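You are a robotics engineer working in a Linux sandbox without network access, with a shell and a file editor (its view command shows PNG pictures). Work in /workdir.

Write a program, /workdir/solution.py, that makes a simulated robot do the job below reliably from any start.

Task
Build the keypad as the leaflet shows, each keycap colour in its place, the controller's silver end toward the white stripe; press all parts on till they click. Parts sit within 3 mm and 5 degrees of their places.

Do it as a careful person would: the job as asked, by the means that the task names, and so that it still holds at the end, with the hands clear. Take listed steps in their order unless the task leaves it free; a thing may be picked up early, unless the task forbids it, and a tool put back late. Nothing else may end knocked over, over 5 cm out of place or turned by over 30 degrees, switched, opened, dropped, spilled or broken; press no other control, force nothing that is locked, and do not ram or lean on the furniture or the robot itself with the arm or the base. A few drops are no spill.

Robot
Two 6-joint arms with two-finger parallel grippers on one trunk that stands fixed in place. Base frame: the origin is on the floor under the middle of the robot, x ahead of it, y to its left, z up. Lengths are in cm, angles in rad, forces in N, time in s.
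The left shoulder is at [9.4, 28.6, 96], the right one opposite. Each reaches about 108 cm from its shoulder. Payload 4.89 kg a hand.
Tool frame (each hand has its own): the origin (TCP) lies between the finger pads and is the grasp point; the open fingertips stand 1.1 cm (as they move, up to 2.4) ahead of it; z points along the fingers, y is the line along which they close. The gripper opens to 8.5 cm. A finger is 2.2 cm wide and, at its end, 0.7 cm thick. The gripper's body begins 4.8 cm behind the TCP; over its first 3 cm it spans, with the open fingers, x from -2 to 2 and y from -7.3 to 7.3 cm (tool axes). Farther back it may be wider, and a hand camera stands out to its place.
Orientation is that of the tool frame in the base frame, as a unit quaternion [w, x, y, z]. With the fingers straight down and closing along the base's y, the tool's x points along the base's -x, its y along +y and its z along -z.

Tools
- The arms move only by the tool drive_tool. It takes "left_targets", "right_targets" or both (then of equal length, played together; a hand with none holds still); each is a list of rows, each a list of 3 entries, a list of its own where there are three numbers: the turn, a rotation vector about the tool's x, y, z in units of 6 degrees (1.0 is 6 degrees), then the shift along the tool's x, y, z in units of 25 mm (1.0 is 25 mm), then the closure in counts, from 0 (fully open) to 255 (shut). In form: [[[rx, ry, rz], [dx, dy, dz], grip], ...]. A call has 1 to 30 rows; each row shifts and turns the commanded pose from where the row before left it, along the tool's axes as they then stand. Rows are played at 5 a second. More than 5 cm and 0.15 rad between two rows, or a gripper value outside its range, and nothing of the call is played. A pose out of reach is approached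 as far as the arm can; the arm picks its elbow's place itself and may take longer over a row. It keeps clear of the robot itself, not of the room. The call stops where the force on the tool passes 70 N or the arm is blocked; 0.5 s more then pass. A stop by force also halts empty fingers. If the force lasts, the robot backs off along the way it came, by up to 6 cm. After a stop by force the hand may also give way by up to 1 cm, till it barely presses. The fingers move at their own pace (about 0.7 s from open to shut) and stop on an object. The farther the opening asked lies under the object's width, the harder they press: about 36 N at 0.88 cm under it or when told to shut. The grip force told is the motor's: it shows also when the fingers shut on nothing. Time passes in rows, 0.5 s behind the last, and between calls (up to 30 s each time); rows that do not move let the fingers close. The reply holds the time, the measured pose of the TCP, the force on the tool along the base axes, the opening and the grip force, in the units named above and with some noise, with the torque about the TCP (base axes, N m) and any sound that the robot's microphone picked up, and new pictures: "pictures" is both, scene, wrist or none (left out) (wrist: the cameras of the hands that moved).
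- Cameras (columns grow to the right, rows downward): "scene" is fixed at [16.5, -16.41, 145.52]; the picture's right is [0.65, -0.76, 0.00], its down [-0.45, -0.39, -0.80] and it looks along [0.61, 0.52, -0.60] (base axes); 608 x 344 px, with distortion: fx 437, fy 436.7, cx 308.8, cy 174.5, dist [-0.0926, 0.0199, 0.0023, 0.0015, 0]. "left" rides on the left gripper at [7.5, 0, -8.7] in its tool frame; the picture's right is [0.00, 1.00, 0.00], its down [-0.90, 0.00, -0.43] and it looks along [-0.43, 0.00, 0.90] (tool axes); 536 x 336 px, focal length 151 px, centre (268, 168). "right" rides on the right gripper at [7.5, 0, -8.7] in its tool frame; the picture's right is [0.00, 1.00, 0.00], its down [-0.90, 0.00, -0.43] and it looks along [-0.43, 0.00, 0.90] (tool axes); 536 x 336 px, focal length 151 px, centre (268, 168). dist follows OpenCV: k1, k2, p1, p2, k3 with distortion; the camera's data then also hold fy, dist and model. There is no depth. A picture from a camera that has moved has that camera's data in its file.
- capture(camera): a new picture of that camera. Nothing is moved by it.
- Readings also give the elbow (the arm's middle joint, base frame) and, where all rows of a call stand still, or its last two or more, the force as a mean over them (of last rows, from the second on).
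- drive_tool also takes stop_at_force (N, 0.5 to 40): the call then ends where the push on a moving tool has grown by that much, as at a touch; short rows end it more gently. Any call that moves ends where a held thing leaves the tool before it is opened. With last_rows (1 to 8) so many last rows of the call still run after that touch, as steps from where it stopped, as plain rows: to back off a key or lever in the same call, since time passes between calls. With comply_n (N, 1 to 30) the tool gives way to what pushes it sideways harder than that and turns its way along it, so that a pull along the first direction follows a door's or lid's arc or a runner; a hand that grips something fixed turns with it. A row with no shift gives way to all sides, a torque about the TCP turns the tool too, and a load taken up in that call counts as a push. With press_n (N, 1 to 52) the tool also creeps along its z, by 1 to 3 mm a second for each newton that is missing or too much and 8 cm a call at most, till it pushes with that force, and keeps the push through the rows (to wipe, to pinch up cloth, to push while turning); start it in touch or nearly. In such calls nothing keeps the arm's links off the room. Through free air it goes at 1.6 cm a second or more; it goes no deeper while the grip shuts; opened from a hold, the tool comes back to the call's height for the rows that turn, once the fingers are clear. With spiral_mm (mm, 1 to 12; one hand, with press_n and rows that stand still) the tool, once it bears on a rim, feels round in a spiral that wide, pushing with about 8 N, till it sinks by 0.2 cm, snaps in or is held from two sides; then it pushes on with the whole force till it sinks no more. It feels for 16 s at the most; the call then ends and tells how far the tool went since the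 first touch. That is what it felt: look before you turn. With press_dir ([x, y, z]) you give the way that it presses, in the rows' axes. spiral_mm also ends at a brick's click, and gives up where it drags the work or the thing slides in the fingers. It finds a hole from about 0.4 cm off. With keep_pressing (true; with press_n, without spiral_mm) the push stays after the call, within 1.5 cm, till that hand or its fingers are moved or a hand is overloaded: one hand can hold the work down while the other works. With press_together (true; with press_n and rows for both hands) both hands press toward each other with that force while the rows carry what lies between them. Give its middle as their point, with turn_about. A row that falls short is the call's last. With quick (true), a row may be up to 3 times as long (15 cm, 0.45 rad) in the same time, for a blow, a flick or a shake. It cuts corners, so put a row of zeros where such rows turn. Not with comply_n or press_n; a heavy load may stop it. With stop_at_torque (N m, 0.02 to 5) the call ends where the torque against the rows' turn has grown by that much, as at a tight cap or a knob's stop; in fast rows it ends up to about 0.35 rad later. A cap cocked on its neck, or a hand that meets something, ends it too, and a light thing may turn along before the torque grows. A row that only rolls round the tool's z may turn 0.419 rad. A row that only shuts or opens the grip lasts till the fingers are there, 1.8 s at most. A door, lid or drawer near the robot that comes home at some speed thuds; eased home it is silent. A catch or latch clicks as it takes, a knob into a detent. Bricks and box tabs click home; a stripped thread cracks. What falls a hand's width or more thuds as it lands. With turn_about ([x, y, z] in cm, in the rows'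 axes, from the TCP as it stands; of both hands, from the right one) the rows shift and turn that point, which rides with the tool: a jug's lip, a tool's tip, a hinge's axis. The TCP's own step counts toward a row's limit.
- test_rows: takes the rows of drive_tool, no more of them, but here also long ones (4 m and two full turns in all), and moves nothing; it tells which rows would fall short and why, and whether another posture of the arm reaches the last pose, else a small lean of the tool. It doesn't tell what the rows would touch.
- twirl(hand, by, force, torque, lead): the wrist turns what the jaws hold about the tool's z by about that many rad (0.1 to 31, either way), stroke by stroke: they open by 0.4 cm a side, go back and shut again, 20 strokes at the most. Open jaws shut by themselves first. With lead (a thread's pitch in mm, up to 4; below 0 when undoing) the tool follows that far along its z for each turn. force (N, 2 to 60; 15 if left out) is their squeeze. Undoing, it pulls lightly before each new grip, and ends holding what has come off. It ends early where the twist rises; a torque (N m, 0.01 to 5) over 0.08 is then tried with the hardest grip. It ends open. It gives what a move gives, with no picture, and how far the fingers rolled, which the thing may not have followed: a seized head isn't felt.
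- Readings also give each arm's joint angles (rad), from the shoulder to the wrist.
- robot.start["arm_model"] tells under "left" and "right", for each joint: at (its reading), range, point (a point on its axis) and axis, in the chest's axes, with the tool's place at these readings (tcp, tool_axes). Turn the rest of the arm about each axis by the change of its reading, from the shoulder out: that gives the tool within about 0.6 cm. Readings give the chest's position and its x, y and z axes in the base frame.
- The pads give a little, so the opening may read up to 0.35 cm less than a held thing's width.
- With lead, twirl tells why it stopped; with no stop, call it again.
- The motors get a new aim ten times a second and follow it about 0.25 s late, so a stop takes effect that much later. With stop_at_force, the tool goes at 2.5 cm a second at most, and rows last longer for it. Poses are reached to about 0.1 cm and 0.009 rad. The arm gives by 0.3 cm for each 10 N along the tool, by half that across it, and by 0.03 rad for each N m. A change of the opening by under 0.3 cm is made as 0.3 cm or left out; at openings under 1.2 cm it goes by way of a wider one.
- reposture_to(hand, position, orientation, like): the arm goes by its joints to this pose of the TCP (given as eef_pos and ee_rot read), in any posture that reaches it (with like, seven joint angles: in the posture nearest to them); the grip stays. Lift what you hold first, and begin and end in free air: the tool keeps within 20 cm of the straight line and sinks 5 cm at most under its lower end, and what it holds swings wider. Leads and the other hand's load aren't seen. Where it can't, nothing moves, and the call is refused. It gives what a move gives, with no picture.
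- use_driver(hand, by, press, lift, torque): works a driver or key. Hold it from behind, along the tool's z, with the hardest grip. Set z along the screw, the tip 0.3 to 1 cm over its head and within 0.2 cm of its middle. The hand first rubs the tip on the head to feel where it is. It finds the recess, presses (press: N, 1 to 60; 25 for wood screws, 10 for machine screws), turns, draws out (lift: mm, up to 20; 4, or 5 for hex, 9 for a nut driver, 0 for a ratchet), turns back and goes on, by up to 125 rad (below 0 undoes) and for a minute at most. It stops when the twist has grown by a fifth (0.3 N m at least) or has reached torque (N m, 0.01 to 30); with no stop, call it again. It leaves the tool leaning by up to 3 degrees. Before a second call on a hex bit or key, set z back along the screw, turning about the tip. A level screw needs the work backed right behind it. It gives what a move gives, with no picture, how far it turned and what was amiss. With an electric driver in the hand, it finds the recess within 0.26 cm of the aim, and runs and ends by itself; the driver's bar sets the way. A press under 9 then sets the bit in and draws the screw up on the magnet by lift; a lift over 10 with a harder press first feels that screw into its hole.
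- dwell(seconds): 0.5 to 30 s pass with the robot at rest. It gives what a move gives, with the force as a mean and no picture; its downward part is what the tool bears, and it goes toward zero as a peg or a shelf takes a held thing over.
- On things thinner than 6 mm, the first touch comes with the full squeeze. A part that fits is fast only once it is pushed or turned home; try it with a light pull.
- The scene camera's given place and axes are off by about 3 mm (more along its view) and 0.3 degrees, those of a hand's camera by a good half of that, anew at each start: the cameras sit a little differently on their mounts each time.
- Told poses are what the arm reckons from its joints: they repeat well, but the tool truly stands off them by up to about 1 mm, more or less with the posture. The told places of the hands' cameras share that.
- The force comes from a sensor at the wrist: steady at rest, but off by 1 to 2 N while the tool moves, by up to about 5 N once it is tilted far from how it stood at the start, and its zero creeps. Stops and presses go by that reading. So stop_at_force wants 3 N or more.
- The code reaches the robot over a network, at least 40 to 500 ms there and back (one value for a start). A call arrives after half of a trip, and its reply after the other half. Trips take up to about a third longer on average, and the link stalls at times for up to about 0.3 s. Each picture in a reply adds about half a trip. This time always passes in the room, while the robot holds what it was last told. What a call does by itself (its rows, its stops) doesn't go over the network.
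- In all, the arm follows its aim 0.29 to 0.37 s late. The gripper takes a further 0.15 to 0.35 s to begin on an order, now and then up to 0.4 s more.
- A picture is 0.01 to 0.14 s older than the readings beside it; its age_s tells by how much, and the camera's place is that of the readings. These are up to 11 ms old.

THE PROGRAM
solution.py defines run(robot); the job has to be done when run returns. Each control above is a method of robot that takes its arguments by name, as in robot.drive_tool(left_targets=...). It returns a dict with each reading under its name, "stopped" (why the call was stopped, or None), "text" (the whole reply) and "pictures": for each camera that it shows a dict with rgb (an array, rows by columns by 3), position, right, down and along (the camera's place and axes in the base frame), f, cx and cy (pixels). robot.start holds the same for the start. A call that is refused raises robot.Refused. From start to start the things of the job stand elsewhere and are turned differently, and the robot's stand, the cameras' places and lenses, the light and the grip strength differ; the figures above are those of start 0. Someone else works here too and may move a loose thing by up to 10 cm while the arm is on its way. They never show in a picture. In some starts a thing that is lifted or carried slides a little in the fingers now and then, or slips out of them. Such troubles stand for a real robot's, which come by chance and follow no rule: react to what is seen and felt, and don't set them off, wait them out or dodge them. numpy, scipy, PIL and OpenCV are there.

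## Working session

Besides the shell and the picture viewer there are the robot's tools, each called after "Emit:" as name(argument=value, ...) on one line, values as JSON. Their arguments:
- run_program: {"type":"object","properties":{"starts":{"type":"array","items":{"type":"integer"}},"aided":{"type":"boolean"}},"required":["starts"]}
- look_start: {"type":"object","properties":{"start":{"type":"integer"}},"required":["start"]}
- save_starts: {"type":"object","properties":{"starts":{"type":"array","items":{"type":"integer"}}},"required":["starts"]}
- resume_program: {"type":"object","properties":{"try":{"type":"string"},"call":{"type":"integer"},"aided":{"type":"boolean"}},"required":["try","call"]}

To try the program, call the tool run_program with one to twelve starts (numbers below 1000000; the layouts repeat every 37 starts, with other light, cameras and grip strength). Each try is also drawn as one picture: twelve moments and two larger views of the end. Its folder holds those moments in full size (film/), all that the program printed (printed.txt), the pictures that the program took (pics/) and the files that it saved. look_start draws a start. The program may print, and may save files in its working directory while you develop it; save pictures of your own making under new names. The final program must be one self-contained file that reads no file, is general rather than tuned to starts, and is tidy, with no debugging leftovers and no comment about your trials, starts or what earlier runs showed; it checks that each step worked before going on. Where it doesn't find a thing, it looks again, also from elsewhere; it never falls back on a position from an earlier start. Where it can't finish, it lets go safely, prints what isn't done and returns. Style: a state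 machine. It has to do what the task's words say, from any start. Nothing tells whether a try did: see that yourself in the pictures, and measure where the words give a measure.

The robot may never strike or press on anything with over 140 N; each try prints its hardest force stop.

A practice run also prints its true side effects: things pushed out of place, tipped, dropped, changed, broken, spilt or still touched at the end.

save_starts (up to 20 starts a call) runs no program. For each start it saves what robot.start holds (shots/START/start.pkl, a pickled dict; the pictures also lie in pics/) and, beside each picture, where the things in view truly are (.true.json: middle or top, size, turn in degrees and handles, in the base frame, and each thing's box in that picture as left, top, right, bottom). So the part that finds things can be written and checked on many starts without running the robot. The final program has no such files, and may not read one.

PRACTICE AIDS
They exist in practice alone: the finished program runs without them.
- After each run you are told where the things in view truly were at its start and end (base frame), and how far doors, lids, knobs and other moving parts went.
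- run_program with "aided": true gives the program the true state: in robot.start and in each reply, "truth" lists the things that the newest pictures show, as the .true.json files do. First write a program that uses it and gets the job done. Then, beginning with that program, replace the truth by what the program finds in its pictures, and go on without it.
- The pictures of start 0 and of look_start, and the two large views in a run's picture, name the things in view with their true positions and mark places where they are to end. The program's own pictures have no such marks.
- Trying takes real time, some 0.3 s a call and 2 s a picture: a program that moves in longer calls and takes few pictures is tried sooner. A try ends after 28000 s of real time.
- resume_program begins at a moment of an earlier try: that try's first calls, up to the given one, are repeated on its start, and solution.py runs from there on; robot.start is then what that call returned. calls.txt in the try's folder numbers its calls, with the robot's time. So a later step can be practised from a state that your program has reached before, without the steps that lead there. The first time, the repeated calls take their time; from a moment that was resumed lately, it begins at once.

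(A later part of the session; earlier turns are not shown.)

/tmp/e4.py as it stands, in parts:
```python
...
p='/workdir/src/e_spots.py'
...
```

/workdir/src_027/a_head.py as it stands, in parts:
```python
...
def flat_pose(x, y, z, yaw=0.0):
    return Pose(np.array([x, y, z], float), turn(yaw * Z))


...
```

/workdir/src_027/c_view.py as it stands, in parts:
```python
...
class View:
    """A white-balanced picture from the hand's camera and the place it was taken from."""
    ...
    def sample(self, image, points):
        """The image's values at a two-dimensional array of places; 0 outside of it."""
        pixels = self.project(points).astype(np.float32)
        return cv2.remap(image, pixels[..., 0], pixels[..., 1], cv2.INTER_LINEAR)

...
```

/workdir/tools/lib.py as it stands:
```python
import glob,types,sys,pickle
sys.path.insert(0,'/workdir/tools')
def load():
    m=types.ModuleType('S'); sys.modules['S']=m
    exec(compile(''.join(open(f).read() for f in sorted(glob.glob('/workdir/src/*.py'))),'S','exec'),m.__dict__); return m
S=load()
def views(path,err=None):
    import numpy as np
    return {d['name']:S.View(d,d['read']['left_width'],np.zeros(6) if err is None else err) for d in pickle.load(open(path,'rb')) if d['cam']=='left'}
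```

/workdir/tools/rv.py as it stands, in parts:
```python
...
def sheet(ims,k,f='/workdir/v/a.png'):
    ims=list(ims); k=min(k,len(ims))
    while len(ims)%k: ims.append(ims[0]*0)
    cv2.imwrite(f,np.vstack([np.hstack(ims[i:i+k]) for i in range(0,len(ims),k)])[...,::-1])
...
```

View /workdir/v/a.png

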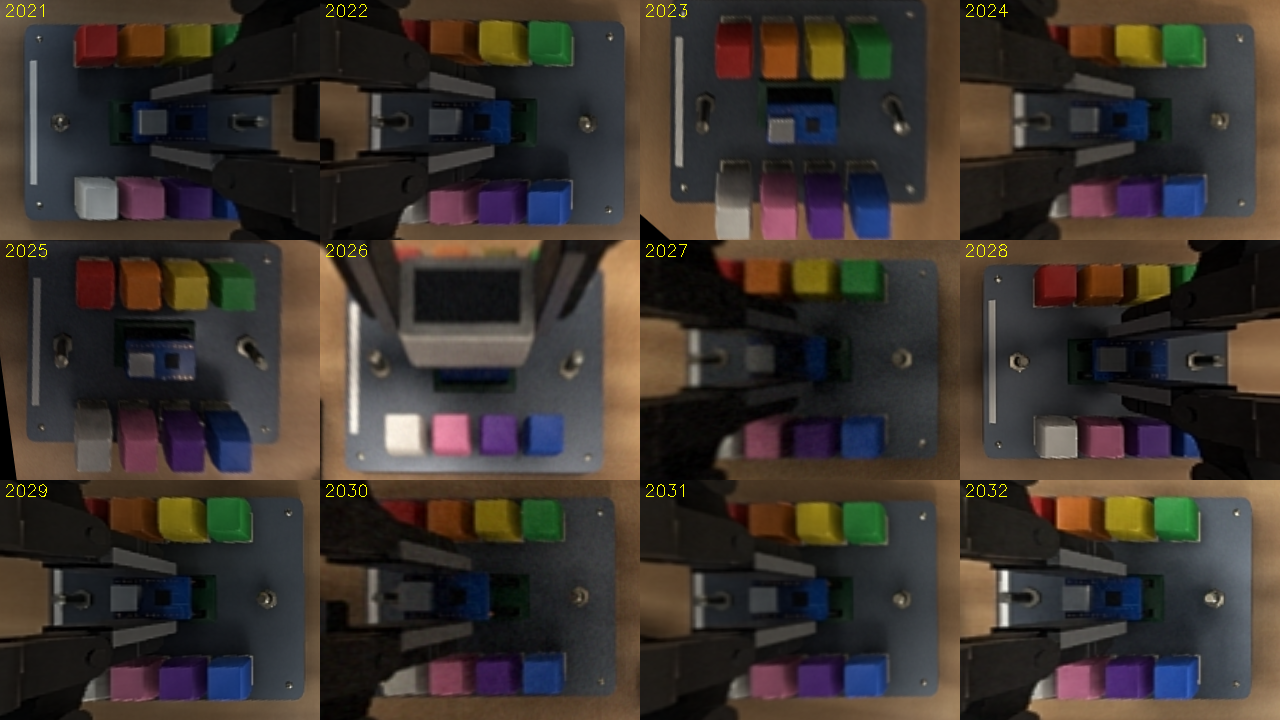

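```bash
cd /workdir && cmp solution.py final_027.py && echo same && wc solution.py && cat tools/ver.py && ls
```

```text
same
 1763  9834 84160 solution.py
"""ver.py run start:x,y,yaw ... : top view of the case (true end pose; its -x, the stripe, on the left) when the controller shows best"""
from rv import *
ims=[]
for a in sys.argv[2:]:
    s,p=a.split(':'); x,y,yaw=map(float,p.split(',')); case=S.flat_pose(x,y,74,np.radians(yaw)); best=None
    fs=sorted(glob.glob(f'/workdir/runs/{sys.argv[1]}_start{s}/pics/*_left.png'),key=lambda f:int(f.split('/')[-1].split('_')[0]))[-26:]
    xs,ys=np.meshgrid(np.arange(-8,8,.05),-np.arange(-6,6,.05)); g=case(np.stack([xs,ys,0*xs+3.0],-1))
    for f in fs:
        j=json.load(open(f[:-3]+'json')); j['rgb']=raw=np.ascontiguousarray(cv2.imread(f)[...,::-1]); v=S.View(j,3,np.zeros(6)); im=v.sample(raw,g)
        c=im[100:140,125:195].astype(float); d=np.linalg.norm(v.camera.p-case.p); score=((c[...,2]>1.5*c[...,0]+15).mean())/d**2*(im.max(2)>0).mean()**4
        if best is None or score>best[0]: best=(score,im)
    im=np.ascontiguousarray(best[1]); cv2.putText(im,s,(4,16),0,.55,(255,255,0),1); ims.append(im)
sheet(ims,4)
exp
final_024.py
final_027.py
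fp0.pkl
hard.pkl
hard_res.pkl
hard_res0.pkl
pics
runs
shots
solution.py
src
src_016
src_019
src_021
src_022
src_023
src_024
src_027
start0
tools
v
```

```bash
cd /workdir/tools && export OMP_NUM_THREADS=1 OPENBLAS_NUM_THREADS=1 && sed -i 's/\[-26:\]/[-70:]/' ver.py && python ver.py 028 2026:79.4,48,-89 && ls -la ../v/a.png
```

```text
-rw-r--r-- 1 agent agent 99609 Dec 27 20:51 ../v/a.png
```

View /workdir/v/a.png

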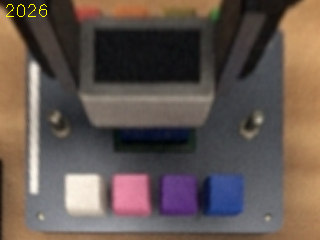

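```bash
cd /workdir/tools && export OMP_NUM_THREADS=1 OPENBLAS_NUM_THREADS=1 && ls ../runs/028_start2026 ../runs/028_start2026/film; ls ../runs/028_start2026/pics | grep png | wc -l; cat ../runs/028_start2026/printed.txt | head -40
cat > ver2.py <<'E'
from rv import *
run=sys.argv[1]; s,p=sys.argv[2].split(':'); x,y,yaw=map(float,p.split(',')); case=S.flat_pose(x,y,74,np.radians(yaw))
fs=sorted(glob.glob(f'/workdir/runs/{run}_start{s}/pics/*_left.png'),key=lambda f:int(f.split('/')[-1].split('_')[0]))
xs,ys=np.meshgrid(np.arange(-8,8,.05),-np.arange(-6,6,.05)); g=case(np.stack([xs,ys,0*xs+2.2],-1)); out=[]
for f in fs:
    j=json.load(open(f[:-3]+'json')); j['rgb']=raw=np.ascontiguousarray(cv2.imread(f)[...,::-1]); v=S.View(j,3,np.zeros(6))
    d=np.linalg.norm(v.camera.p-case.p)
    if d>24: continue
    im=np.ascontiguousarray(v.sample(raw,g)); cv2.putText(im,f.split('/')[-1][:3],(4,16),0,.55,(255,255,0),1); out.append(im)
print(len(out))
sheet(out[-24::2],4)
E
python ver2.py 028 2026:79.4,48,-89
```

```text
../runs/028_start2026:
calls.txt
film
film.png
pics
printed.txt
solution.py

../runs/028_start2026/film:
00_0s.png
01_51s.png
02_81s.png
03_120s.png
04_172s.png
05_246s.png
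06_307s.png
07_430s.png
08_595s.png
09_774s.png
10_864s.png
11_967s.png
107
CARRY: the switch slipped
The keypad is built.
70
```

View /workdir/v/a.png

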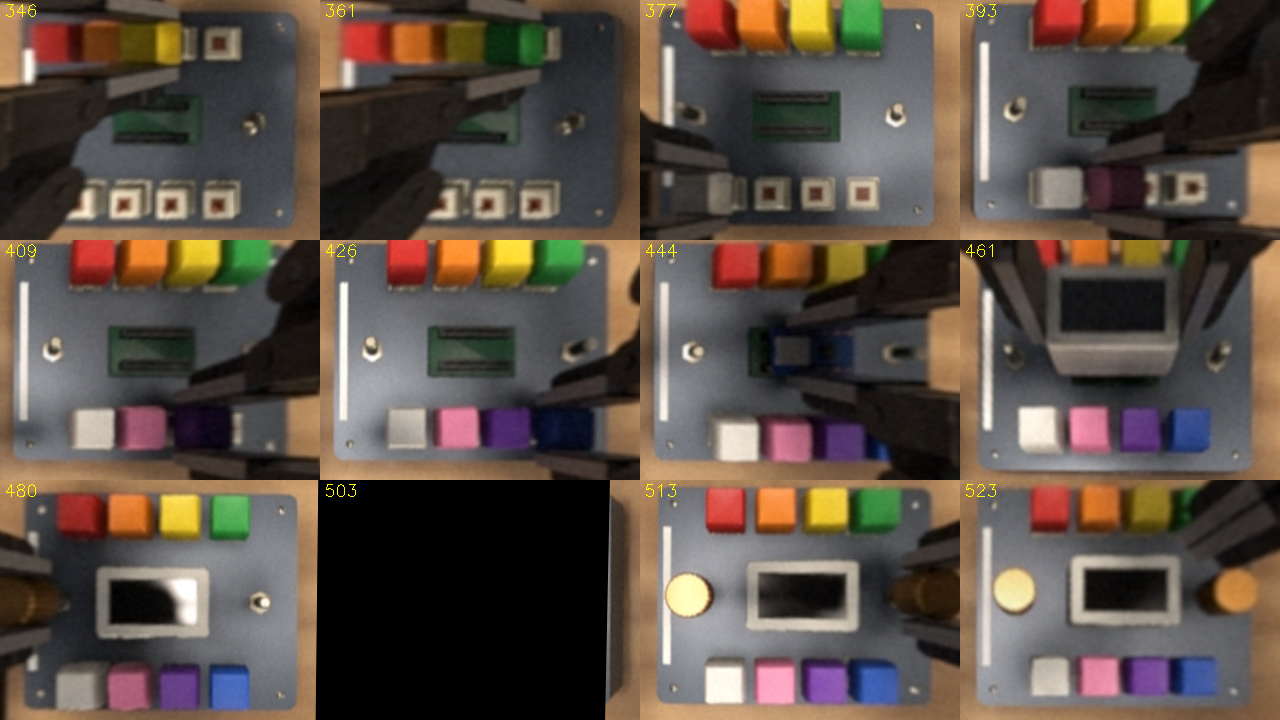

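Emit:
run_program(starts=[2000,2001,2002,2003,2004,2008,2018,2019,2020,2033,2034,2035])

```text
start 2000: the program ran to its end; ended at 667 s after 365 calls; force stops 0; side effects: none; picture: runs/029_start2000/film.png
truly, at the start (base frame, cm): keypad case middle [78.9, 36.0, 75.7], turned -89.0 degrees; controller board middle [90.7, 57.2, 74.6], turned 157.0 degrees; keypad screen middle [84.5, 67.1, 75.0], turned 122.0 degrees; key switch middle [85.2, 55.0, 74.9], turned 103.0 degrees; red keycap middle [95.9, 26.1, 74.6], turned 165.0 degrees; key switch middle [83.5, 48.6, 74.9], turned 107.0 degrees; orange keycap middle [64.4, 6.0, 74.6], turned 19.0 degrees; key switch middle [89.1, 47.8, 74.9], turned -17.0 degrees; yellow keycap middle [93.2, 44.4, 74.6], turned -75.0 degrees; key switch middle [67.2, 44.6, 74.9], turned -158.0 degrees; green keycap middle [80.1, 15.9, 74.6], turned 119.0 degrees; key switch middle [79.2, 22.8, 74.9], turned -75.0 degrees; white keycap middle [88.9, 14.1, 74.6], turned -64.0 degrees; key switch middle [94.5, 37.9, 74.9], turned 75.0 degrees; pink keycap middle [88.3, 27.9, 74.6], turned 67.0 degrees; key switch middle [65.0, 31.5, 74.9], turned -52.0 degrees
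truly, at the end (base frame, cm): keypad case middle [78.9, 35.9, 75.7], turned -89.0 degrees; keypad screen middle [78.9, 35.9, 77.0], turned 91.0 degrees; red keycap middle [82.7, 39.3, 77.3], turned -179.0 degrees; orange keycap middle [82.7, 37.1, 77.3], turned 91.0 degrees; yellow keycap middle [82.8, 34.9, 77.3], turned 1.0 degrees; green keycap middle [82.8, 32.7, 77.3], turned -179.0 degrees; white keycap middle [75.1, 39.1, 77.3], turned 1.0 degrees; pink keycap middle [75.1, 36.9, 77.3], turned 1.0 degrees; purple keycap middle [75.2, 34.7, 77.3], turned 91.0 degrees; blue keycap middle [75.2, 32.5, 77.3], turned 91.0 degrees; brass knob middle [78.8, 40.8, 77.1], turned 42.0 degrees; brass knob middle [79.0, 31.0, 77.1], turned -22.0 degrees; switch holder middle [74.5, 53.7, 74.7], turned -90.0 degrees; teal kit box left front ear middle [67.4, -34.7, 74.1], turned to -0.0 degrees (shut 90.0, open 0.0); teal kit box left side middle [67.4, -23.9, 74.1], turned to 0.0 degrees (shut 90.0, open 0.0); teal kit box left back ear middle [67.4, -13.2, 74.1], turned to 0.0 degrees (shut 90.0, open 0.0)
truly, parts that move: teal kit box left front ear turns from 90 (shut) to 0 (open) degrees: -0 at the start, -0 to -0 on the way, -0 at the end; teal kit box left side turns from 90 (shut) to 0 (open) degrees: 0 at the start, 0 to 0 on the way, 0 at the end; teal kit box left back ear turns from 90 (shut) to 0 (open) degrees: 0 at the start, 0 to 0 on the way, 0 at the end
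The keypad is built.

start 2001: the program ran to its end; ended at 640 s after 350 calls; force stops 0; side effects: none; picture: runs/029_start2001/film.png
truly, at the start (base frame, cm): keypad case middle [79.2, 35.3, 75.7], turned -87.0 degrees; controller board middle [89.6, 50.0, 74.6], turned 85.0 degrees; keypad screen middle [94.6, 33.7, 75.0], turned 149.0 degrees; key switch middle [94.9, 47.6, 74.9], turned 10.0 degrees; red keycap middle [88.8, 23.5, 74.6], turned 121.0 degrees; key switch middle [70.9, 37.4, 74.9], turned -3.0 degrees; orange keycap middle [67.5, 32.4, 74.6], turned 119.0 degrees; key switch middle [83.0, 45.2, 74.9], turned 8.0 degrees; yellow keycap middle [79.1, 23.4, 74.6], turned 36.0 degrees; key switch middle [94.6, 43.1, 74.9], turned -76.0 degrees; green keycap middle [64.4, 19.5, 74.6], turned 14.0 degrees; key switch middle [84.0, 24.3, 74.9], turned -23.0 degrees; white keycap middle [64.9, 51.9, 74.6], turned 144.0 degrees; key switch middle [76.4, 65.3, 74.9], turned 65.0 degrees; pink keycap middle [73.0, 17.6, 74.6], turned 41.0 degrees; key switch middle [63.6, 43.9, 74.9], turned 67.0 degrees
truly, at the end (base frame, cm): keypad case middle [79.3, 35.1, 75.7], turned -87.0 degrees; keypad screen middle [79.3, 35.1, 77.0], turned 93.0 degrees; red keycap middle [82.9, 38.6, 77.3], turned -177.0 degrees; orange keycap middle [83.0, 36.4, 77.3], turned -177.0 degrees; yellow keycap middle [83.2, 34.2, 77.3], turned 93.0 degrees; green keycap middle [83.3, 32.0, 77.3], turned 93.0 degrees; white keycap middle [75.3, 38.2, 77.3], turned 93.0 degrees; pink keycap middle [75.5, 36.0, 77.3], turned 93.0 degrees; purple keycap middle [75.6, 33.8, 77.3], turned 93.0 degrees; blue keycap middle [75.7, 31.6, 77.3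], turned -177.0 degrees; brass knob middle [79.6, 30.2, 77.1], turned -22.0 degrees; brass knob middle [79.1, 40.0, 77.1], turned 120.0 degrees; switch holder middle [74.5, 53.8, 74.7], turned -90.0 degrees; teal kit box left front ear middle [67.4, -34.7, 74.1], turned to -0.0 degrees (shut 90.0, open 0.0); teal kit box left side middle [67.4, -23.9, 74.1], turned to 0.0 degrees (shut 90.0, open 0.0); teal kit box left back ear middle [67.4, -13.2, 74.1], turned to 0.0 degrees (shut 90.0, open 0.0)
truly, parts that move: teal kit box left front ear turns from 90 (shut) to 0 (open) degrees: -0 at the start, -0 to -0 on the way, -0 at the end; teal kit box left side turns from 90 (shut) to 0 (open) degrees: 0 at the start, 0 to 0 on the way, 0 at the end; teal kit box left back ear turns from 90 (shut) to 0 (open) degrees: 0 at the start, 0 to 0 on the way, 0 at the end
The keypad is built.

start 2002: the program ran to its end; ended at 762 s after 425 calls; force stops 0; side effects: none; picture: runs/029_start2002/film.png
truly, at the start (base frame, cm): keypad case middle [86.3, 36.0, 75.7], turned 177.0 degrees; controller board middle [94.7, 22.9, 74.6], turned 90.0 degrees; keypad screen middle [86.6, 64.9, 75.0], turned -23.0 degrees; key switch middle [72.1, 63.5, 74.8], turned 122.0 degrees; red keycap middle [75.7, 33.6, 74.6], turned 153.0 degrees; key switch middle [62.8, 65.0, 74.9], turned 81.0 degrees; orange keycap middle [84.4, 25.8, 74.6], turned 178.0 degrees; key switch middle [81.1, 50.1, 74.9], turned 158.0 degrees; yellow keycap middle [89.0, 25.8, 74.6], turned -14.0 degrees; key switch middle [73.2, 29.3, 74.9], turned 112.0 degrees; green keycap middle [71.1, 14.3, 74.6], turned 48.0 degrees; key switch middle [69.1, 42.5, 74.9],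 turned -152.0 degrees; white keycap middle [76.1, 16.1, 74.6], turned 51.0 degrees; key switch middle [83.0, 56.6, 74.9], turned -13.0 degrees; pink keycap middle [89.3, 12.5, 74.6], turned -125.0 degrees; key switch middle [63.5, 51.1, 74.9], turned 115.0 degrees
truly, at the end (base frame, cm): keypad case middle [86.5, 36.0, 75.7], turned 177.0 degrees; keypad screen middle [86.5, 36.0, 77.0], turned -3.0 degrees; red keycap middle [89.6, 32.0, 77.3], turned 177.0 degrees; orange keycap middle [87.4, 32.1, 77.3], turned 177.0 degrees; yellow keycap middle [85.2, 32.2, 77.3], turned -3.0 degrees; green keycap middle [83.0, 32.4, 77.3], turned 87.0 degrees; white keycap middle [90.0, 39.6, 77.3], turned 87.0 degrees; pink keycap middle [87.8, 39.7, 77.3], turned -93.0 degrees; purple keycap middle [85.6, 39.8, 77.3], turned -93.0 degrees; blue keycap middle [83.4, 40.0, 77.3], turned 87.0 degrees; brass knob middle [91.4, 35.7, 77.1], turned 162.0 degrees; brass knob middle [81.6, 36.2, 77.1], turned 50.0 degrees; switch holder middle [72.3, 53.8, 74.7], turned -83.0 degrees; teal kit box left front ear middle [67.4, -34.7, 74.1], turned to -0.0 degrees (shut 90.0, open 0.0); teal kit box left side middle [67.4, -23.9, 74.1], turned to 0.0 degrees (shut 90.0, open 0.0); teal kit box left back ear middle [67.4, -13.2, 74.1], turned to 0.0 degrees (shut 90.0, open 0.0)
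truly, parts that move: teal kit box left front ear turns from 90 (shut) to 0 (open) degrees: -0 at the start, -0 to -0 on the way, -0 at the end; teal kit box left side turns from 90 (shut) to 0 (open) degrees: 0 at the start, 0 to 0 on the way, 0 at the end; teal kit box left back ear turns from 90 (shut) to 0 (open) degrees: 0 at the start, 0 to 0 on the way, 0 at the end
The keypad is built.

start 2003: the program ran to its end; ended at 741 s after 389 calls; force stops 0; side effects: none; picture: runs/029_start2003/film.png
truly, at the start (base frame, cm): keypad case middle [80.7, 31.2, 75.7], turned 100.0 degrees; controller board middle [86.4, 54.5, 74.6], turned -167.0 degrees; keypad screen middle [66.0, 33.8, 75.0], turned 119.0 degrees; key switch middle [90.2, 42.0, 74.9], turned -83.0 degrees; red keycap middle [79.8, 17.9, 74.6], turned -14.0 degrees; key switch middle [85.9, 61.5, 74.9], turned 146.0 degrees; orange keycap middle [75.0, 43.1, 74.6], turned -13.0 degrees; key switch middle [64.1, 54.2, 74.9], turned -1.0 degrees; yellow keycap middle [66.1, 41.5, 74.6], turned 175.0 degrees; key switch middle [69.0, 67.7, 74.9], turned 128.0 degrees; green keycap middle [89.6, 29.0, 74.6], turned 1.0 degrees; key switch middle [71.1, 36.8, 74.9], turned -157.0 degrees; white keycap middle [88.6, 18.3, 74.6], turned -163.0 degrees; key switch middle [89.7, 50.0, 74.9], turned 146.0 degrees; pink keycap middle [98.4, 25.4, 74.6], turned 2.0 degrees; key switch middle [63.3, 63.6, 74.9], turned 87.0 degrees
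truly, at the end (base frame, cm): keypad case middle [80.8, 31.1, 75.7], turned 100.0 degrees; keypad screen middle [80.8, 31.1, 77.0], turned 100.0 degrees; red keycap middle [77.7, 27.2, 77.3], turned -80.0 degrees; orange keycap middle [77.3, 29.3, 77.3], turned -80.0 degrees; yellow keycap middle [76.9, 31.5, 77.3], turned 100.0 degrees; green keycap middle [76.5, 33.7, 77.3], turned -80.0 degrees; white keycap middle [85.1, 28.5, 77.3], turned 99.0 degrees; pink keycap middle [84.8, 30.6, 77.3], turned -80.0 degrees; purple keycap middle [84.4, 32.8, 77.3], turned 100.0 degrees; blue keycap middle [84.0, 35.0, 77.3], turned -80.0 degrees; brass knob middle [80.0, 35.9, 77.1], turned 167.0 degrees; brass knob middle [81.7, 26.2, 77.1], turned -57.0 degrees; switch holder middle [74.5, 53.8, 74.7], turned -90.0 degrees; teal kit box left front ear middle [67.4, -34.7, 74.1], turned to -0.0 degrees (shut 90.0, open 0.0); teal kit box left side middle [67.4, -23.9, 74.1], turned to 0.0 degrees (shut 90.0, open 0.0); teal kit box front wall middle [79.5, -35.0, 74.1], turned to -0.0 degrees (shut 90.0, open 0.0)
truly, parts that move: teal kit box left front ear turns from 90 (shut) to 0 (open) degrees: -0 at the start, -0 to -0 on the way, -0 at the end; teal kit box left side turns from 90 (shut) to 0 (open) degrees: 0 at the start, 0 to 0 on the way, 0 at the end; teal kit box front wall turns from 90 (shut) to 0 (open) degrees: -0 at the start, -0 to -0 on the way, -0 at the end
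The keypad is built.

start 2004: the program ran to its end; ended at 920 s after 416 calls; force stops 0; side effects: none; picture: runs/029_start2004/film.png
truly, at the start (base frame, cm): keypad case middle [79.7, 31.3, 75.7], turned -87.0 degrees; controller board middle [88.9, 29.0, 74.6], turned -108.0 degrees; keypad screen middle [91.8, 58.1, 75.0], turned -134.0 degrees; key switch middle [89.4, 48.4, 74.9], turned 125.0 degrees; red keycap middle [87.2, 16.3, 74.6], turned 57.0 degrees; key switch middle [66.3, 36.8, 74.9], turned 76.0 degrees; orange keycap middle [78.3, 18.3, 74.6], turned -123.0 degrees; key switch middle [61.0, 59.0, 74.9], turned 169.0 degrees; yellow keycap middle [71.2, 39.5, 74.6], turned -34.0 degrees; key switch middle [68.4, 54.7, 74.9], turned 79.0 degrees; green keycap middle [89.0, 24.0, 74.6], turned 42.0 degrees; key switch middle [92.5, 33.5, 74.9], turned -101.0 degrees; white keycap middle [93.7, 38.5, 74.6], turned 23.0 degrees; key switch middle [71.4, 46.4, 74.8], turned -114.0 degrees; pink keycap middle [94.2, 50.9, 74.6], turned 0.0 degrees; key switch middle [91.7, 18.0, 74.9], turned 107.0 degrees
truly, at the end (base frame, cm): keypad case middle [79.7, 31.2, 75.7], turned -87.0 degrees; keypad screen middle [79.7, 31.2, 77.0], turned -87.0 degrees; red keycap middle [83.3, 34.7, 77.3], turned 3.0 degrees; orange keycap middle [83.4, 32.5, 77.3], turned -176.0 degrees; yellow keycap middle [83.6, 30.3, 77.3], turned -87.0 degrees; green keycap middle [83.7, 28.1, 77.3], turned 93.0 degrees; white keycap middle [75.7, 34.3, 77.3], turned 93.0 degrees; pink keycap middle [75.8, 32.1, 77.3], turned -87.0 degrees; purple keycap middle [76.0, 29.9, 77.3], turned -177.0 degrees; blue keycap middle [76.1, 27.7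, 77.3], turned 3.0 degrees; brass knob middle [80.0, 26.3, 77.1], turned 91.0 degrees; brass knob middle [79.4, 36.1, 77.1], turned -109.0 degrees; switch holder middle [76.8, 49.1, 74.7], turned -91.0 degrees; teal kit box left front ear middle [67.4, -34.7, 74.1], turned to -0.0 degrees (shut 90.0, open 0.0); teal kit box left side middle [67.4, -23.9, 74.1], turned to 0.0 degrees (shut 90.0, open 0.0); teal kit box left back ear middle [67.4, -13.2, 74.1], turned to 0.0 degrees (shut 90.0, open 0.0)
truly, parts that move: teal kit box left front ear turns from 90 (shut) to 0 (open) degrees: -0 at the start, -0 to -0 on the way, -0 at the end; teal kit box left side turns from 90 (shut) to 0 (open) degrees: 0 at the start, 0 to 0 on the way, 0 at the end; teal kit box left back ear turns from 90 (shut) to 0 (open) degrees: 0 at the start, 0 to 0 on the way, 0 at the end
The keypad is built.

start 2008: the program ran to its end; ended at 789 s after 412 calls; force stops 0; side effects: none; picture: runs/029_start2008/film.png
truly, at the start (base frame, cm): keypad case middle [84.2, 37.3, 75.7], turned -75.0 degrees; controller board middle [101.4, 57.0, 74.6], turned 142.0 degrees; keypad screen middle [92.0, 25.1, 75.0], turned -21.0 degrees; key switch middle [69.3, 56.5, 74.9], turned -44.0 degrees; red keycap middle [97.2, 33.5, 74.6], turned 33.0 degrees; key switch middle [74.2, 39.2, 74.9], turned -51.0 degrees; orange keycap middle [76.4, 17.3, 74.6], turned 70.0 degrees; key switch middle [69.8, 29.1, 74.9], turned 150.0 degrees; yellow keycap middle [91.0, 20.1, 74.6], turned 180.0 degrees; key switch middle [93.9, 60.5, 74.9], turned 179.0 degrees; green keycap middle [77.6, 26.0, 74.6], turned -50.0 degrees; key switch middle [77.1, 65.4, 74.9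], turned 121.0 degrees; white keycap middle [69.0, 11.1, 74.6], turned 161.0 degrees; key switch middle [98.0, 51.2, 74.9], turned 90.0 degrees; pink keycap middle [69.3, 15.3, 74.6], turned 158.0 degrees; key switch middle [89.0, 60.4, 74.9], turned 52.0 degrees
truly, at the end (base frame, cm): keypad case middle [83.5, 37.4, 75.7], turned -73.0 degrees; keypad screen middle [83.5, 37.4, 77.0], turned -73.0 degrees; red keycap middle [86.2, 41.7, 77.3], turned -73.0 degrees; orange keycap middle [86.8, 39.6, 77.3], turned 17.0 degrees; yellow keycap middle [87.5, 37.5, 77.3], turned -163.0 degrees; green keycap middle [88.1, 35.3, 77.3], turned 17.0 degrees; white keycap middle [78.9, 39.4, 77.3], turned -163.0 degrees; pink keycap middle [79.6, 37.3, 77.3], turned 107.0 degrees; purple keycap middle [80.2, 35.2, 77.3], turned 107.0 degrees; blue keycap middle [80.9, 33.1, 77.3], turned 17.0 degrees; brass knob middle [82.1, 42.1, 77.1], turned 83.0 degrees; brass knob middle [85.0, 32.7, 77.1], turned 40.0 degrees; switch holder middle [79.5, 53.7, 74.7], turned -90.0 degrees; teal kit box left front ear middle [72.4, -34.7, 74.1], turned to -0.0 degrees (shut 90.0, open 0.0); teal kit box left side middle [72.4, -23.9, 74.1], turned to 0.0 degrees (shut 90.0, open 0.0); teal kit box left back ear middle [72.4, -13.2, 74.1], turned to 0.0 degrees (shut 90.0, open 0.0)
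truly, parts that move: teal kit box left front ear turns from 90 (shut) to 0 (open) degrees: -0 at the start, -0 to -0 on the way, -0 at the end; teal kit box left side turns from 90 (shut) to 0 (open) degrees: 0 at the start, 0 to 0 on the way, 0 at the end; teal kit box left back ear turns from 90 (shut) to 0 (open) degrees: 0 at the start, 0 to 0 on the way, 0 at the end
The keypad is built.

start 2018: the program ran to its end; ended at 622 s after 358 calls; force stops 0; side effects: none; picture: runs/029_start2018/film.png
truly, at the start (base frame, cm): keypad case middle [77.7, 33.5, 75.7], turned -8.0 degrees; controller board middle [84.5, 69.8, 74.6], turned 32.0 degrees; keypad screen middle [83.6, 63.0, 75.0], turned 84.0 degrees; key switch middle [90.9, 49.2, 74.9], turned 35.0 degrees; red keycap middle [84.9, 51.0, 74.6], turned -7.0 degrees; key switch middle [88.8, 61.8, 74.9], turned 176.0 degrees; orange keycap middle [91.0, 28.6, 74.6], turned -48.0 degrees; key switch middle [83.5, 23.9, 74.9], turned -141.0 degrees; yellow keycap middle [75.3, 23.7, 74.6], turned -164.0 degrees; key switch middle [66.4, 45.4, 74.9], turned 123.0 degrees; green keycap middle [91.7, 12.4, 74.6], turned -14.0 degrees; key switch middle [67.4, 53.9, 74.9], turned -164.0 degrees; white keycap middle [70.1, 16.5, 74.6], turned 170.0 degrees; key switch middle [83.1, 55.4, 74.9], turned -125.0 degrees; pink keycap middle [69.5, 24.1, 74.6], turned 125.0 degrees; key switch middle [90.2, 55.9, 74.9], turned 151.0 degrees
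truly, at the end (base frame, cm): keypad case middle [77.8, 33.4, 75.7], turned -8.0 degrees; keypad screen middle [77.8, 33.4, 77.0], turned 172.0 degrees; red keycap middle [75.0, 37.6, 77.3], turned -8.0 degrees; orange keycap middle [77.2, 37.3, 77.3], turned -97.0 degrees; yellow keycap middle [79.4, 37.0, 77.3], turned 173.0 degrees; green keycap middle [81.6, 36.7, 77.3], turned -9.0 degrees; white keycap middle [74.0, 30.1, 77.3], turned 172.0 degrees; pink keycap middle [76.2, 29.8, 77.3], turned 82.0 degrees; purple keycap middle [78.4, 29.5, 77.3], turned 171.0 degrees; blue keycap middle [80.5, 29.2, 77.3], turned 173.0 degrees; brass knob middle [82.6, 32.7, 77.1], turned 13.0 degrees; brass knob middle [72.9, 34.1, 77.1], turned 60.0 degrees; switch holder middle [74.5, 53.7, 74.7], turned -90.0 degrees; teal kit box left front ear middle [67.4, -34.7, 74.1], turned to -0.0 degrees (shut 90.0, open 0.0); teal kit box left side middle [67.4, -23.9, 74.1], turned to 0.0 degrees (shut 90.0, open 0.0); teal kit box left back ear middle [67.4, -13.2, 74.1], turned to 0.0 degrees (shut 90.0, open 0.0)
truly, parts that move: teal kit box left front ear turns from 90 (shut) to 0 (open) degrees: -0 at the start, -0 to -0 on the way, -0 at the end; teal kit box left side turns from 90 (shut) to 0 (open) degrees: 0 at the start, 0 to 0 on the way, 0 at the end; teal kit box left back ear turns from 90 (shut) to 0 (open) degrees: 0 at the start, 0 to 0 on the way, 0 at the end
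The keypad is built.

start 2019: the program ran to its end; ended at 775 s after 432 calls; force stops 0; side effects: none; picture: runs/029_start2019/film.png
truly, at the start (base frame, cm): keypad case middle [80.2, 35.3, 75.7], turned -84.0 degrees; controller board middle [80.3, 20.0, 74.6], turned -119.0 degrees; keypad screen middle [68.4, 34.1, 75.0], turned 167.0 degrees; key switch middle [70.1, 67.6, 74.9], turned -101.0 degrees; red keycap middle [89.5, 38.0, 74.6], turned 173.0 degrees; key switch middle [69.6, 44.0, 74.9], turned -166.0 degrees; orange keycap middle [77.3, 14.6, 74.6], turned -73.0 degrees; key switch middle [62.7, 30.9, 74.9], turned 108.0 degrees; yellow keycap middle [69.0, 21.5, 74.6], turned -62.0 degrees; key switch middle [83.6, 67.7, 74.9], turned 28.0 degrees; green keycap middle [70.3, 12.9, 74.6], turned 1.0 degrees; key switch middle [95.6, 42.7, 74.9], turned 72.0 degrees; white keycap middle [63.5, 49.5, 74.6], turned -80.0 degrees; key switch middle [79.4, 69.6, 74.9], turned -46.0 degrees; pink keycap middle [64.3, 11.6, 74.6], turned 140.0 degrees; key switch middle [91.4, 16.4, 74.9], turned -114.0 degrees
truly, at the end (base frame, cm): keypad case middle [80.3, 35.3, 75.7], turned -84.0 degrees; keypad screen middle [80.3, 35.3, 77.0], turned 96.0 degrees; red keycap middle [83.8, 38.9, 77.3], turned 97.0 degrees; orange keycap middle [84.0, 36.8, 77.3], turned 6.0 degrees; yellow keycap middle [84.2, 34.6, 77.3], turned 7.0 degrees; green keycap middle [84.4, 32.4, 77.3], turned -84.0 degrees; white keycap middle [76.2, 38.2, 77.3], turned -174.0 degrees; pink keycap middle [76.4, 36.0, 77.3], turned 96.0 degrees; purple keycap middle [76.6, 33.8, 77.3], turned -84.0 degrees; blue keycap middle [76.9, 31.6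, 77.3], turned -174.0 degrees; brass knob middle [80.8, 30.4, 77.1], turned -63.0 degrees; brass knob middle [79.8, 40.1, 77.1], turned -38.0 degrees; switch holder middle [74.5, 53.8, 74.7], turned -90.0 degrees; teal kit box left front ear middle [67.4, -34.7, 74.1], turned to -0.0 degrees (shut 90.0, open 0.0); teal kit box left side middle [67.4, -23.9, 74.1], turned to 0.0 degrees (shut 90.0, open 0.0); teal kit box left back ear middle [67.4, -13.2, 74.1], turned to 0.0 degrees (shut 90.0, open 0.0)
truly, parts that move: teal kit box left front ear turns from 90 (shut) to 0 (open) degrees: -0 at the start, -0 to -0 on the way, -0 at the end; teal kit box left side turns from 90 (shut) to 0 (open) degrees: 0 at the start, 0 to 0 on the way, 0 at the end; teal kit box left back ear turns from 90 (shut) to 0 (open) degrees: 0 at the start, 0 to 0 on the way, 0 at the end
CARRY: the switch slipped
CARRY: the switch slipped
The keypad is built.

start 2020: the program ran to its end; ended at 652 s after 377 calls; force stops 0; side effects: none; picture: runs/029_start2020/film.png
truly, at the start (base frame, cm): keypad case middle [79.5, 36.2, 75.7], turned -90.0 degrees; controller board middle [92.1, 25.0, 74.6], turned 100.0 degrees; keypad screen middle [90.6, 46.1, 75.0], turned 179.0 degrees; key switch middle [67.4, 59.4, 74.9], turned -114.0 degrees; red keycap middle [95.4, 17.6, 74.6], turned -131.0 degrees; key switch middle [101.0, 49.9, 74.9], turned -124.0 degrees; orange keycap middle [86.2, 15.5, 74.6], turned -45.0 degrees; key switch middle [68.5, 29.5, 74.9], turned -18.0 degrees; yellow keycap middle [66.7, 35.1, 74.6], turned 44.0 degrees; key switch middle [71.0, 33.7, 74.9], turned -86.0 degrees; green keycap middle [87.1, 24.8, 74.6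], turned 179.0 degrees; key switch middle [66.9, 23.6, 74.9], turned 129.0 degrees; white keycap middle [65.7, 41.6, 74.6], turned -147.0 degrees; key switch middle [62.2, 49.5, 74.9], turned -78.0 degrees; pink keycap middle [82.3, 47.1, 74.6], turned 107.0 degrees; key switch middle [67.7, 45.9, 74.9], turned 178.0 degrees
truly, at the end (base frame, cm): keypad case middle [79.7, 36.3, 75.7], turned -91.0 degrees; keypad screen middle [79.7, 36.3, 77.0], turned 89.0 degrees; red keycap middle [83.5, 39.6, 77.3], turned -91.0 degrees; orange keycap middle [83.5, 37.4, 77.3], turned -90.0 degrees; yellow keycap middle [83.5, 35.2, 77.3], turned 90.0 degrees; green keycap middle [83.4, 33.0, 77.3], turned -91.0 degrees; white keycap middle [75.9, 39.6, 77.3], turned -92.0 degrees; pink keycap middle [75.9, 37.4, 77.3], turned 179.0 degrees; purple keycap middle [75.9, 35.2, 77.3], turned 179.0 degrees; blue keycap middle [75.8, 33.0, 77.3], turned -90.0 degrees; brass knob middle [79.6, 31.4, 77.1], turned 157.0 degrees; brass knob middle [79.7, 41.2, 77.1], turned 70.0 degrees; switch holder middle [74.5, 53.7, 74.7], turned -90.0 degrees; teal kit box left front ear middle [67.4, -34.7, 74.1], turned to -0.0 degrees (shut 90.0, open 0.0); teal kit box left side middle [67.4, -23.9, 74.1], turned to 0.0 degrees (shut 90.0, open 0.0); teal kit box left back ear middle [67.4, -13.2, 74.1], turned to 0.0 degrees (shut 90.0, open 0.0)
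truly, parts that move: teal kit box left front ear turns from 90 (shut) to 0 (open) degrees: -0 at the start, -0 to -0 on the way, -0 at the end; teal kit box left side turns from 90 (shut) to 0 (open) degrees: 0 at the start, 0 to 0 on the way, 0 at the end; teal kit box left back ear turns from 90 (shut) to 0 (open) degrees: 0 at the start, 0 to 0 on the way, 0 at the end
The keypad is built.

start 2033: the program ran to its end; ended at 713 s after 412 calls; force stops 0; side effects: none; picture: runs/029_start2033/film.png
truly, at the start (base frame, cm): keypad case middle [76.7, 35.4, 75.7], turned -7.0 degrees; controller board middle [63.8, 53.9, 74.6], turned -6.0 degrees; keypad screen middle [93.0, 64.5, 75.0], turned 69.0 degrees; key switch middle [86.9, 48.2, 74.9], turned 128.0 degrees; red keycap middle [72.3, 26.2, 74.6], turned 136.0 degrees; key switch middle [65.2, 31.1, 74.9], turned 156.0 degrees; orange keycap middle [61.3, 49.7, 74.6], turned -14.0 degrees; key switch middle [85.0, 71.4, 74.9], turned -40.0 degrees; yellow keycap middle [94.1, 16.9, 74.6], turned -107.0 degrees; key switch middle [81.2, 50.0, 74.9], turned -98.0 degrees; green keycap middle [93.2, 12.8, 74.6], turned -96.0 degrees; key switch middle [78.7, 69.7, 74.9], turned 107.0 degrees; white keycap middle [96.4, 23.0, 74.6], turned -142.0 degrees; key switch middle [95.1, 43.5, 74.9], turned -161.0 degrees; pink keycap middle [89.0, 25.1, 74.6], turned 123.0 degrees; key switch middle [79.9, 21.8, 74.9], turned -167.0 degrees
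truly, at the end (base frame, cm): keypad case middle [78.1, 40.1, 75.7], turned -7.0 degrees; keypad screen middle [78.1, 40.1, 77.0], turned -7.0 degrees; red keycap middle [75.3, 44.3, 77.3], turned 83.0 degrees; orange keycap middle [77.5, 44.0, 77.3], turned -7.0 degrees; yellow keycap middle [79.7, 43.8, 77.3], turned -7.0 degrees; green keycap middle [81.9, 43.5, 77.3], turned -7.0 degrees; white keycap middle [74.4, 36.8, 77.3], turned 174.0 degrees; pink keycap middle [76.6, 36.5, 77.3], turned 83.0 degrees; purple keycap middle [78.8, 36.2, 77.3], turned -97.0 degrees; blue keycap middle [81.0, 35.9, 77.3], turned -7.0 degrees; brass knob middle [83.0, 39.5, 77.1], turned -29.0 degrees; brass knob middle [73.3, 40.7, 77.1], turned -166.0 degrees; switch holder middle [74.5, 53.7, 74.7], turned -90.0 degrees; teal kit box left front ear middle [67.4, -34.7, 74.1], turned to -0.0 degrees (shut 90.0, open 0.0); teal kit box left side middle [67.4, -23.9, 74.1], turned to 0.0 degrees (shut 90.0, open 0.0); teal kit box left back ear middle [67.4, -13.2, 74.1], turned to 0.0 degrees (shut 90.0, open 0.0)
truly, parts that move: teal kit box left front ear turns from 90 (shut) to 0 (open) degrees: -0 at the start, -0 to -0 on the way, -0 at the end; teal kit box left side turns from 90 (shut) to 0 (open) degrees: 0 at the start, 0 to 0 on the way, 0 at the end; teal kit box left back ear turns from 90 (shut) to 0 (open) degrees: 0 at the start, 0 to 0 on the way, 0 at the end
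CALIBRATE: the views of the case disagree
The keypad is built.

start 2034: the program ran to its end; ended at 769 s after 446 calls; force stops 0; side effects: none; picture: runs/029_start2034/film.png
truly, at the start (base frame, cm): keypad case middle [75.7, 34.4, 75.7], turned 151.0 degrees; controller board middle [63.6, 49.4, 74.6], turned 33.0 degrees; keypad screen middle [67.8, 64.1, 75.0], turned -36.0 degrees; key switch middle [63.0, 59.0, 74.9], turned -1.0 degrees; red keycap middle [89.8, 31.1, 74.6], turned -106.0 degrees; key switch middle [67.7, 18.9, 74.9], turned 152.0 degrees; orange keycap middle [68.4, 11.9, 74.6], turned -89.0 degrees; key switch middle [72.2, 16.3, 74.9], turned -76.0 degrees; yellow keycap middle [63.3, 5.8, 74.6], turned 37.0 degrees; key switch middle [63.6, 25.1, 74.9], turned -49.0 degrees; green keycap middle [91.9, 47.1, 74.6], turned 77.0 degrees; key switch middle [87.4, 50.7, 74.9], turned -79.0 degrees; white keycap middle [94.0, 36.4, 74.6], turned -129.0 degrees; key switch middle [74.5, 57.9, 75.5], turned 81.0 degrees; pink keycap middle [85.2, 46.6, 74.6], turned 135.0 degrees; key switch middle [74.9, 71.2, 74.9], turned 33.0 degrees
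truly, at the end (base frame, cm): keypad case middle [75.7, 34.2, 75.7], turned 151.0 degrees; keypad screen middle [75.7, 34.2, 77.0], turned -29.0 degrees; red keycap middle [76.7, 29.3, 77.3], turned -119.0 degrees; orange keycap middle [74.8, 30.4, 77.3], turned -119.0 degrees; yellow keycap middle [72.8, 31.4, 77.3], turned -29.0 degrees; green keycap middle [70.9, 32.5, 77.3], turned 61.0 degrees; white keycap middle [80.4, 35.9, 77.3], turned -119.0 degrees; pink keycap middle [78.5, 37.0, 77.3], turned 60.0 degrees; purple keycap middle [76.6, 38.1, 77.3], turned -30.0 degrees; blue keycap middle [74.6, 39.1, 77.3], turned 61.0 degrees; brass knob middle [71.4, 36.6, 77.1], turned 40.0 degrees; brass knob middle [79.9, 31.8, 77.1], turned 161.0 degrees; switch holder middle [75.9, 52.5, 74.7], turned -99.0 degrees; teal kit box left front ear middle [67.4, -34.7, 74.2], turned to 0.0 degrees (shut 90.0, open 0.0); teal kit box left side middle [67.4, -23.9, 74.2], turned to 0.0 degrees (shut 90.0, open 0.0); teal kit box left back ear middle [67.4, -13.1, 74.2], turned to 0.0 degrees (shut 90.0, open 0.0)
truly, parts that move: teal kit box left front ear turns from 90 (shut) to 0 (open) degrees: 0 at the start, 0 to 0 on the way, 0 at the end; teal kit box left side turns from 90 (shut) to 0 (open) degrees: 0 at the start, 0 to 0 on the way, 0 at the end; teal kit box left back ear turns from 90 (shut) to 0 (open) degrees: 0 at the start, 0 to 0 on the way, 0 at the end
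CARRY: the switch slipped
The keypad is built.

start 2035: the program ran to its end; ended at 596 s after 369 calls; force stops 0; side effects: none; picture: runs/029_start2035/film.png
truly, at the start (base frame, cm): keypad case middle [79.5, 36.2, 75.7], turned -90.0 degrees; controller board middle [77.4, 20.4, 74.6], turned 158.0 degrees; keypad screen middle [89.4, 31.6, 75.0], turned 60.0 degrees; key switch middle [86.6, 64.3, 74.9], turned 115.0 degrees; red keycap middle [76.6, 15.5, 74.6], turned -104.0 degrees; key switch middle [67.9, 60.3, 74.9], turned 37.0 degrees; orange keycap middle [70.6, 41.2, 74.6], turned -26.0 degrees; key switch middle [83.0, 54.7, 74.9], turned -157.0 degrees; yellow keycap middle [69.4, 22.1, 74.6], turned 139.0 degrees; key switch middle [89.2, 41.8, 74.9], turned 96.0 degrees; green keycap middle [64.6, 47.4, 74.6], turned -3.0 degrees; key switch middle [83.6, 59.2, 74.9], turned 4.0 degrees; white keycap middle [86.6, 17.3, 74.6], turned 176.0 degrees; key switch middle [83.8, 48.0, 74.9], turned -54.0 degrees; pink keycap middle [69.2, 36.8, 74.6], turned 26.0 degrees; key switch middle [71.1, 27.7, 74.9], turned 162.0 degrees
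truly, at the end (base frame, cm): keypad case middle [79.6, 36.2, 75.7], turned -90.0 degrees; keypad screen middle [79.6, 36.2, 77.0], turned 90.0 degrees; red keycap middle [83.4, 39.5, 77.3], turned 180.0 degrees; orange keycap middle [83.4, 37.3, 77.3], turned -90.0 degrees; yellow keycap middle [83.4, 35.1, 77.3], turned 89.0 degrees; green keycap middle [83.4, 32.9, 77.3], turned -90.0 degrees; white keycap middle [75.8, 39.5, 77.3], turned 90.0 degrees; pink keycap middle [75.8, 37.3, 77.3], turned 0.0 degrees; purple keycap middle [75.8, 35.1, 77.3], turned 90.0 degrees; blue keycap middle [75.8, 32.9, 77.3], turned -180.0 degrees; brass knob middle [79.6, 41.1, 77.1], turned -68.0 degrees; brass knob middle [79.6, 31.3, 77.1], turned -66.0 degrees; switch holder middle [74.5, 53.7, 74.7], turned -90.0 degrees; teal kit box left front ear middle [67.4, -34.7, 74.1], turned to -0.0 degrees (shut 90.0, open 0.0); teal kit box left side middle [67.4, -23.9, 74.1], turned to 0.0 degrees (shut 90.0, open 0.0); teal kit box left back ear middle [67.4, -13.2, 74.1], turned to 0.0 degrees (shut 90.0, open 0.0)
truly, parts that move: teal kit box left front ear turns from 90 (shut) to 0 (open) degrees: -0 at the start, -0 to -0 on the way, -0 at the end; teal kit box left side turns from 90 (shut) to 0 (open) degrees: 0 at the start, 0 to 0 on the way, 0 at the end; teal kit box left back ear turns from 90 (shut) to 0 (open) degrees: 0 at the start, 0 to 0 on the way, 0 at the end
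The keypad is built.
```

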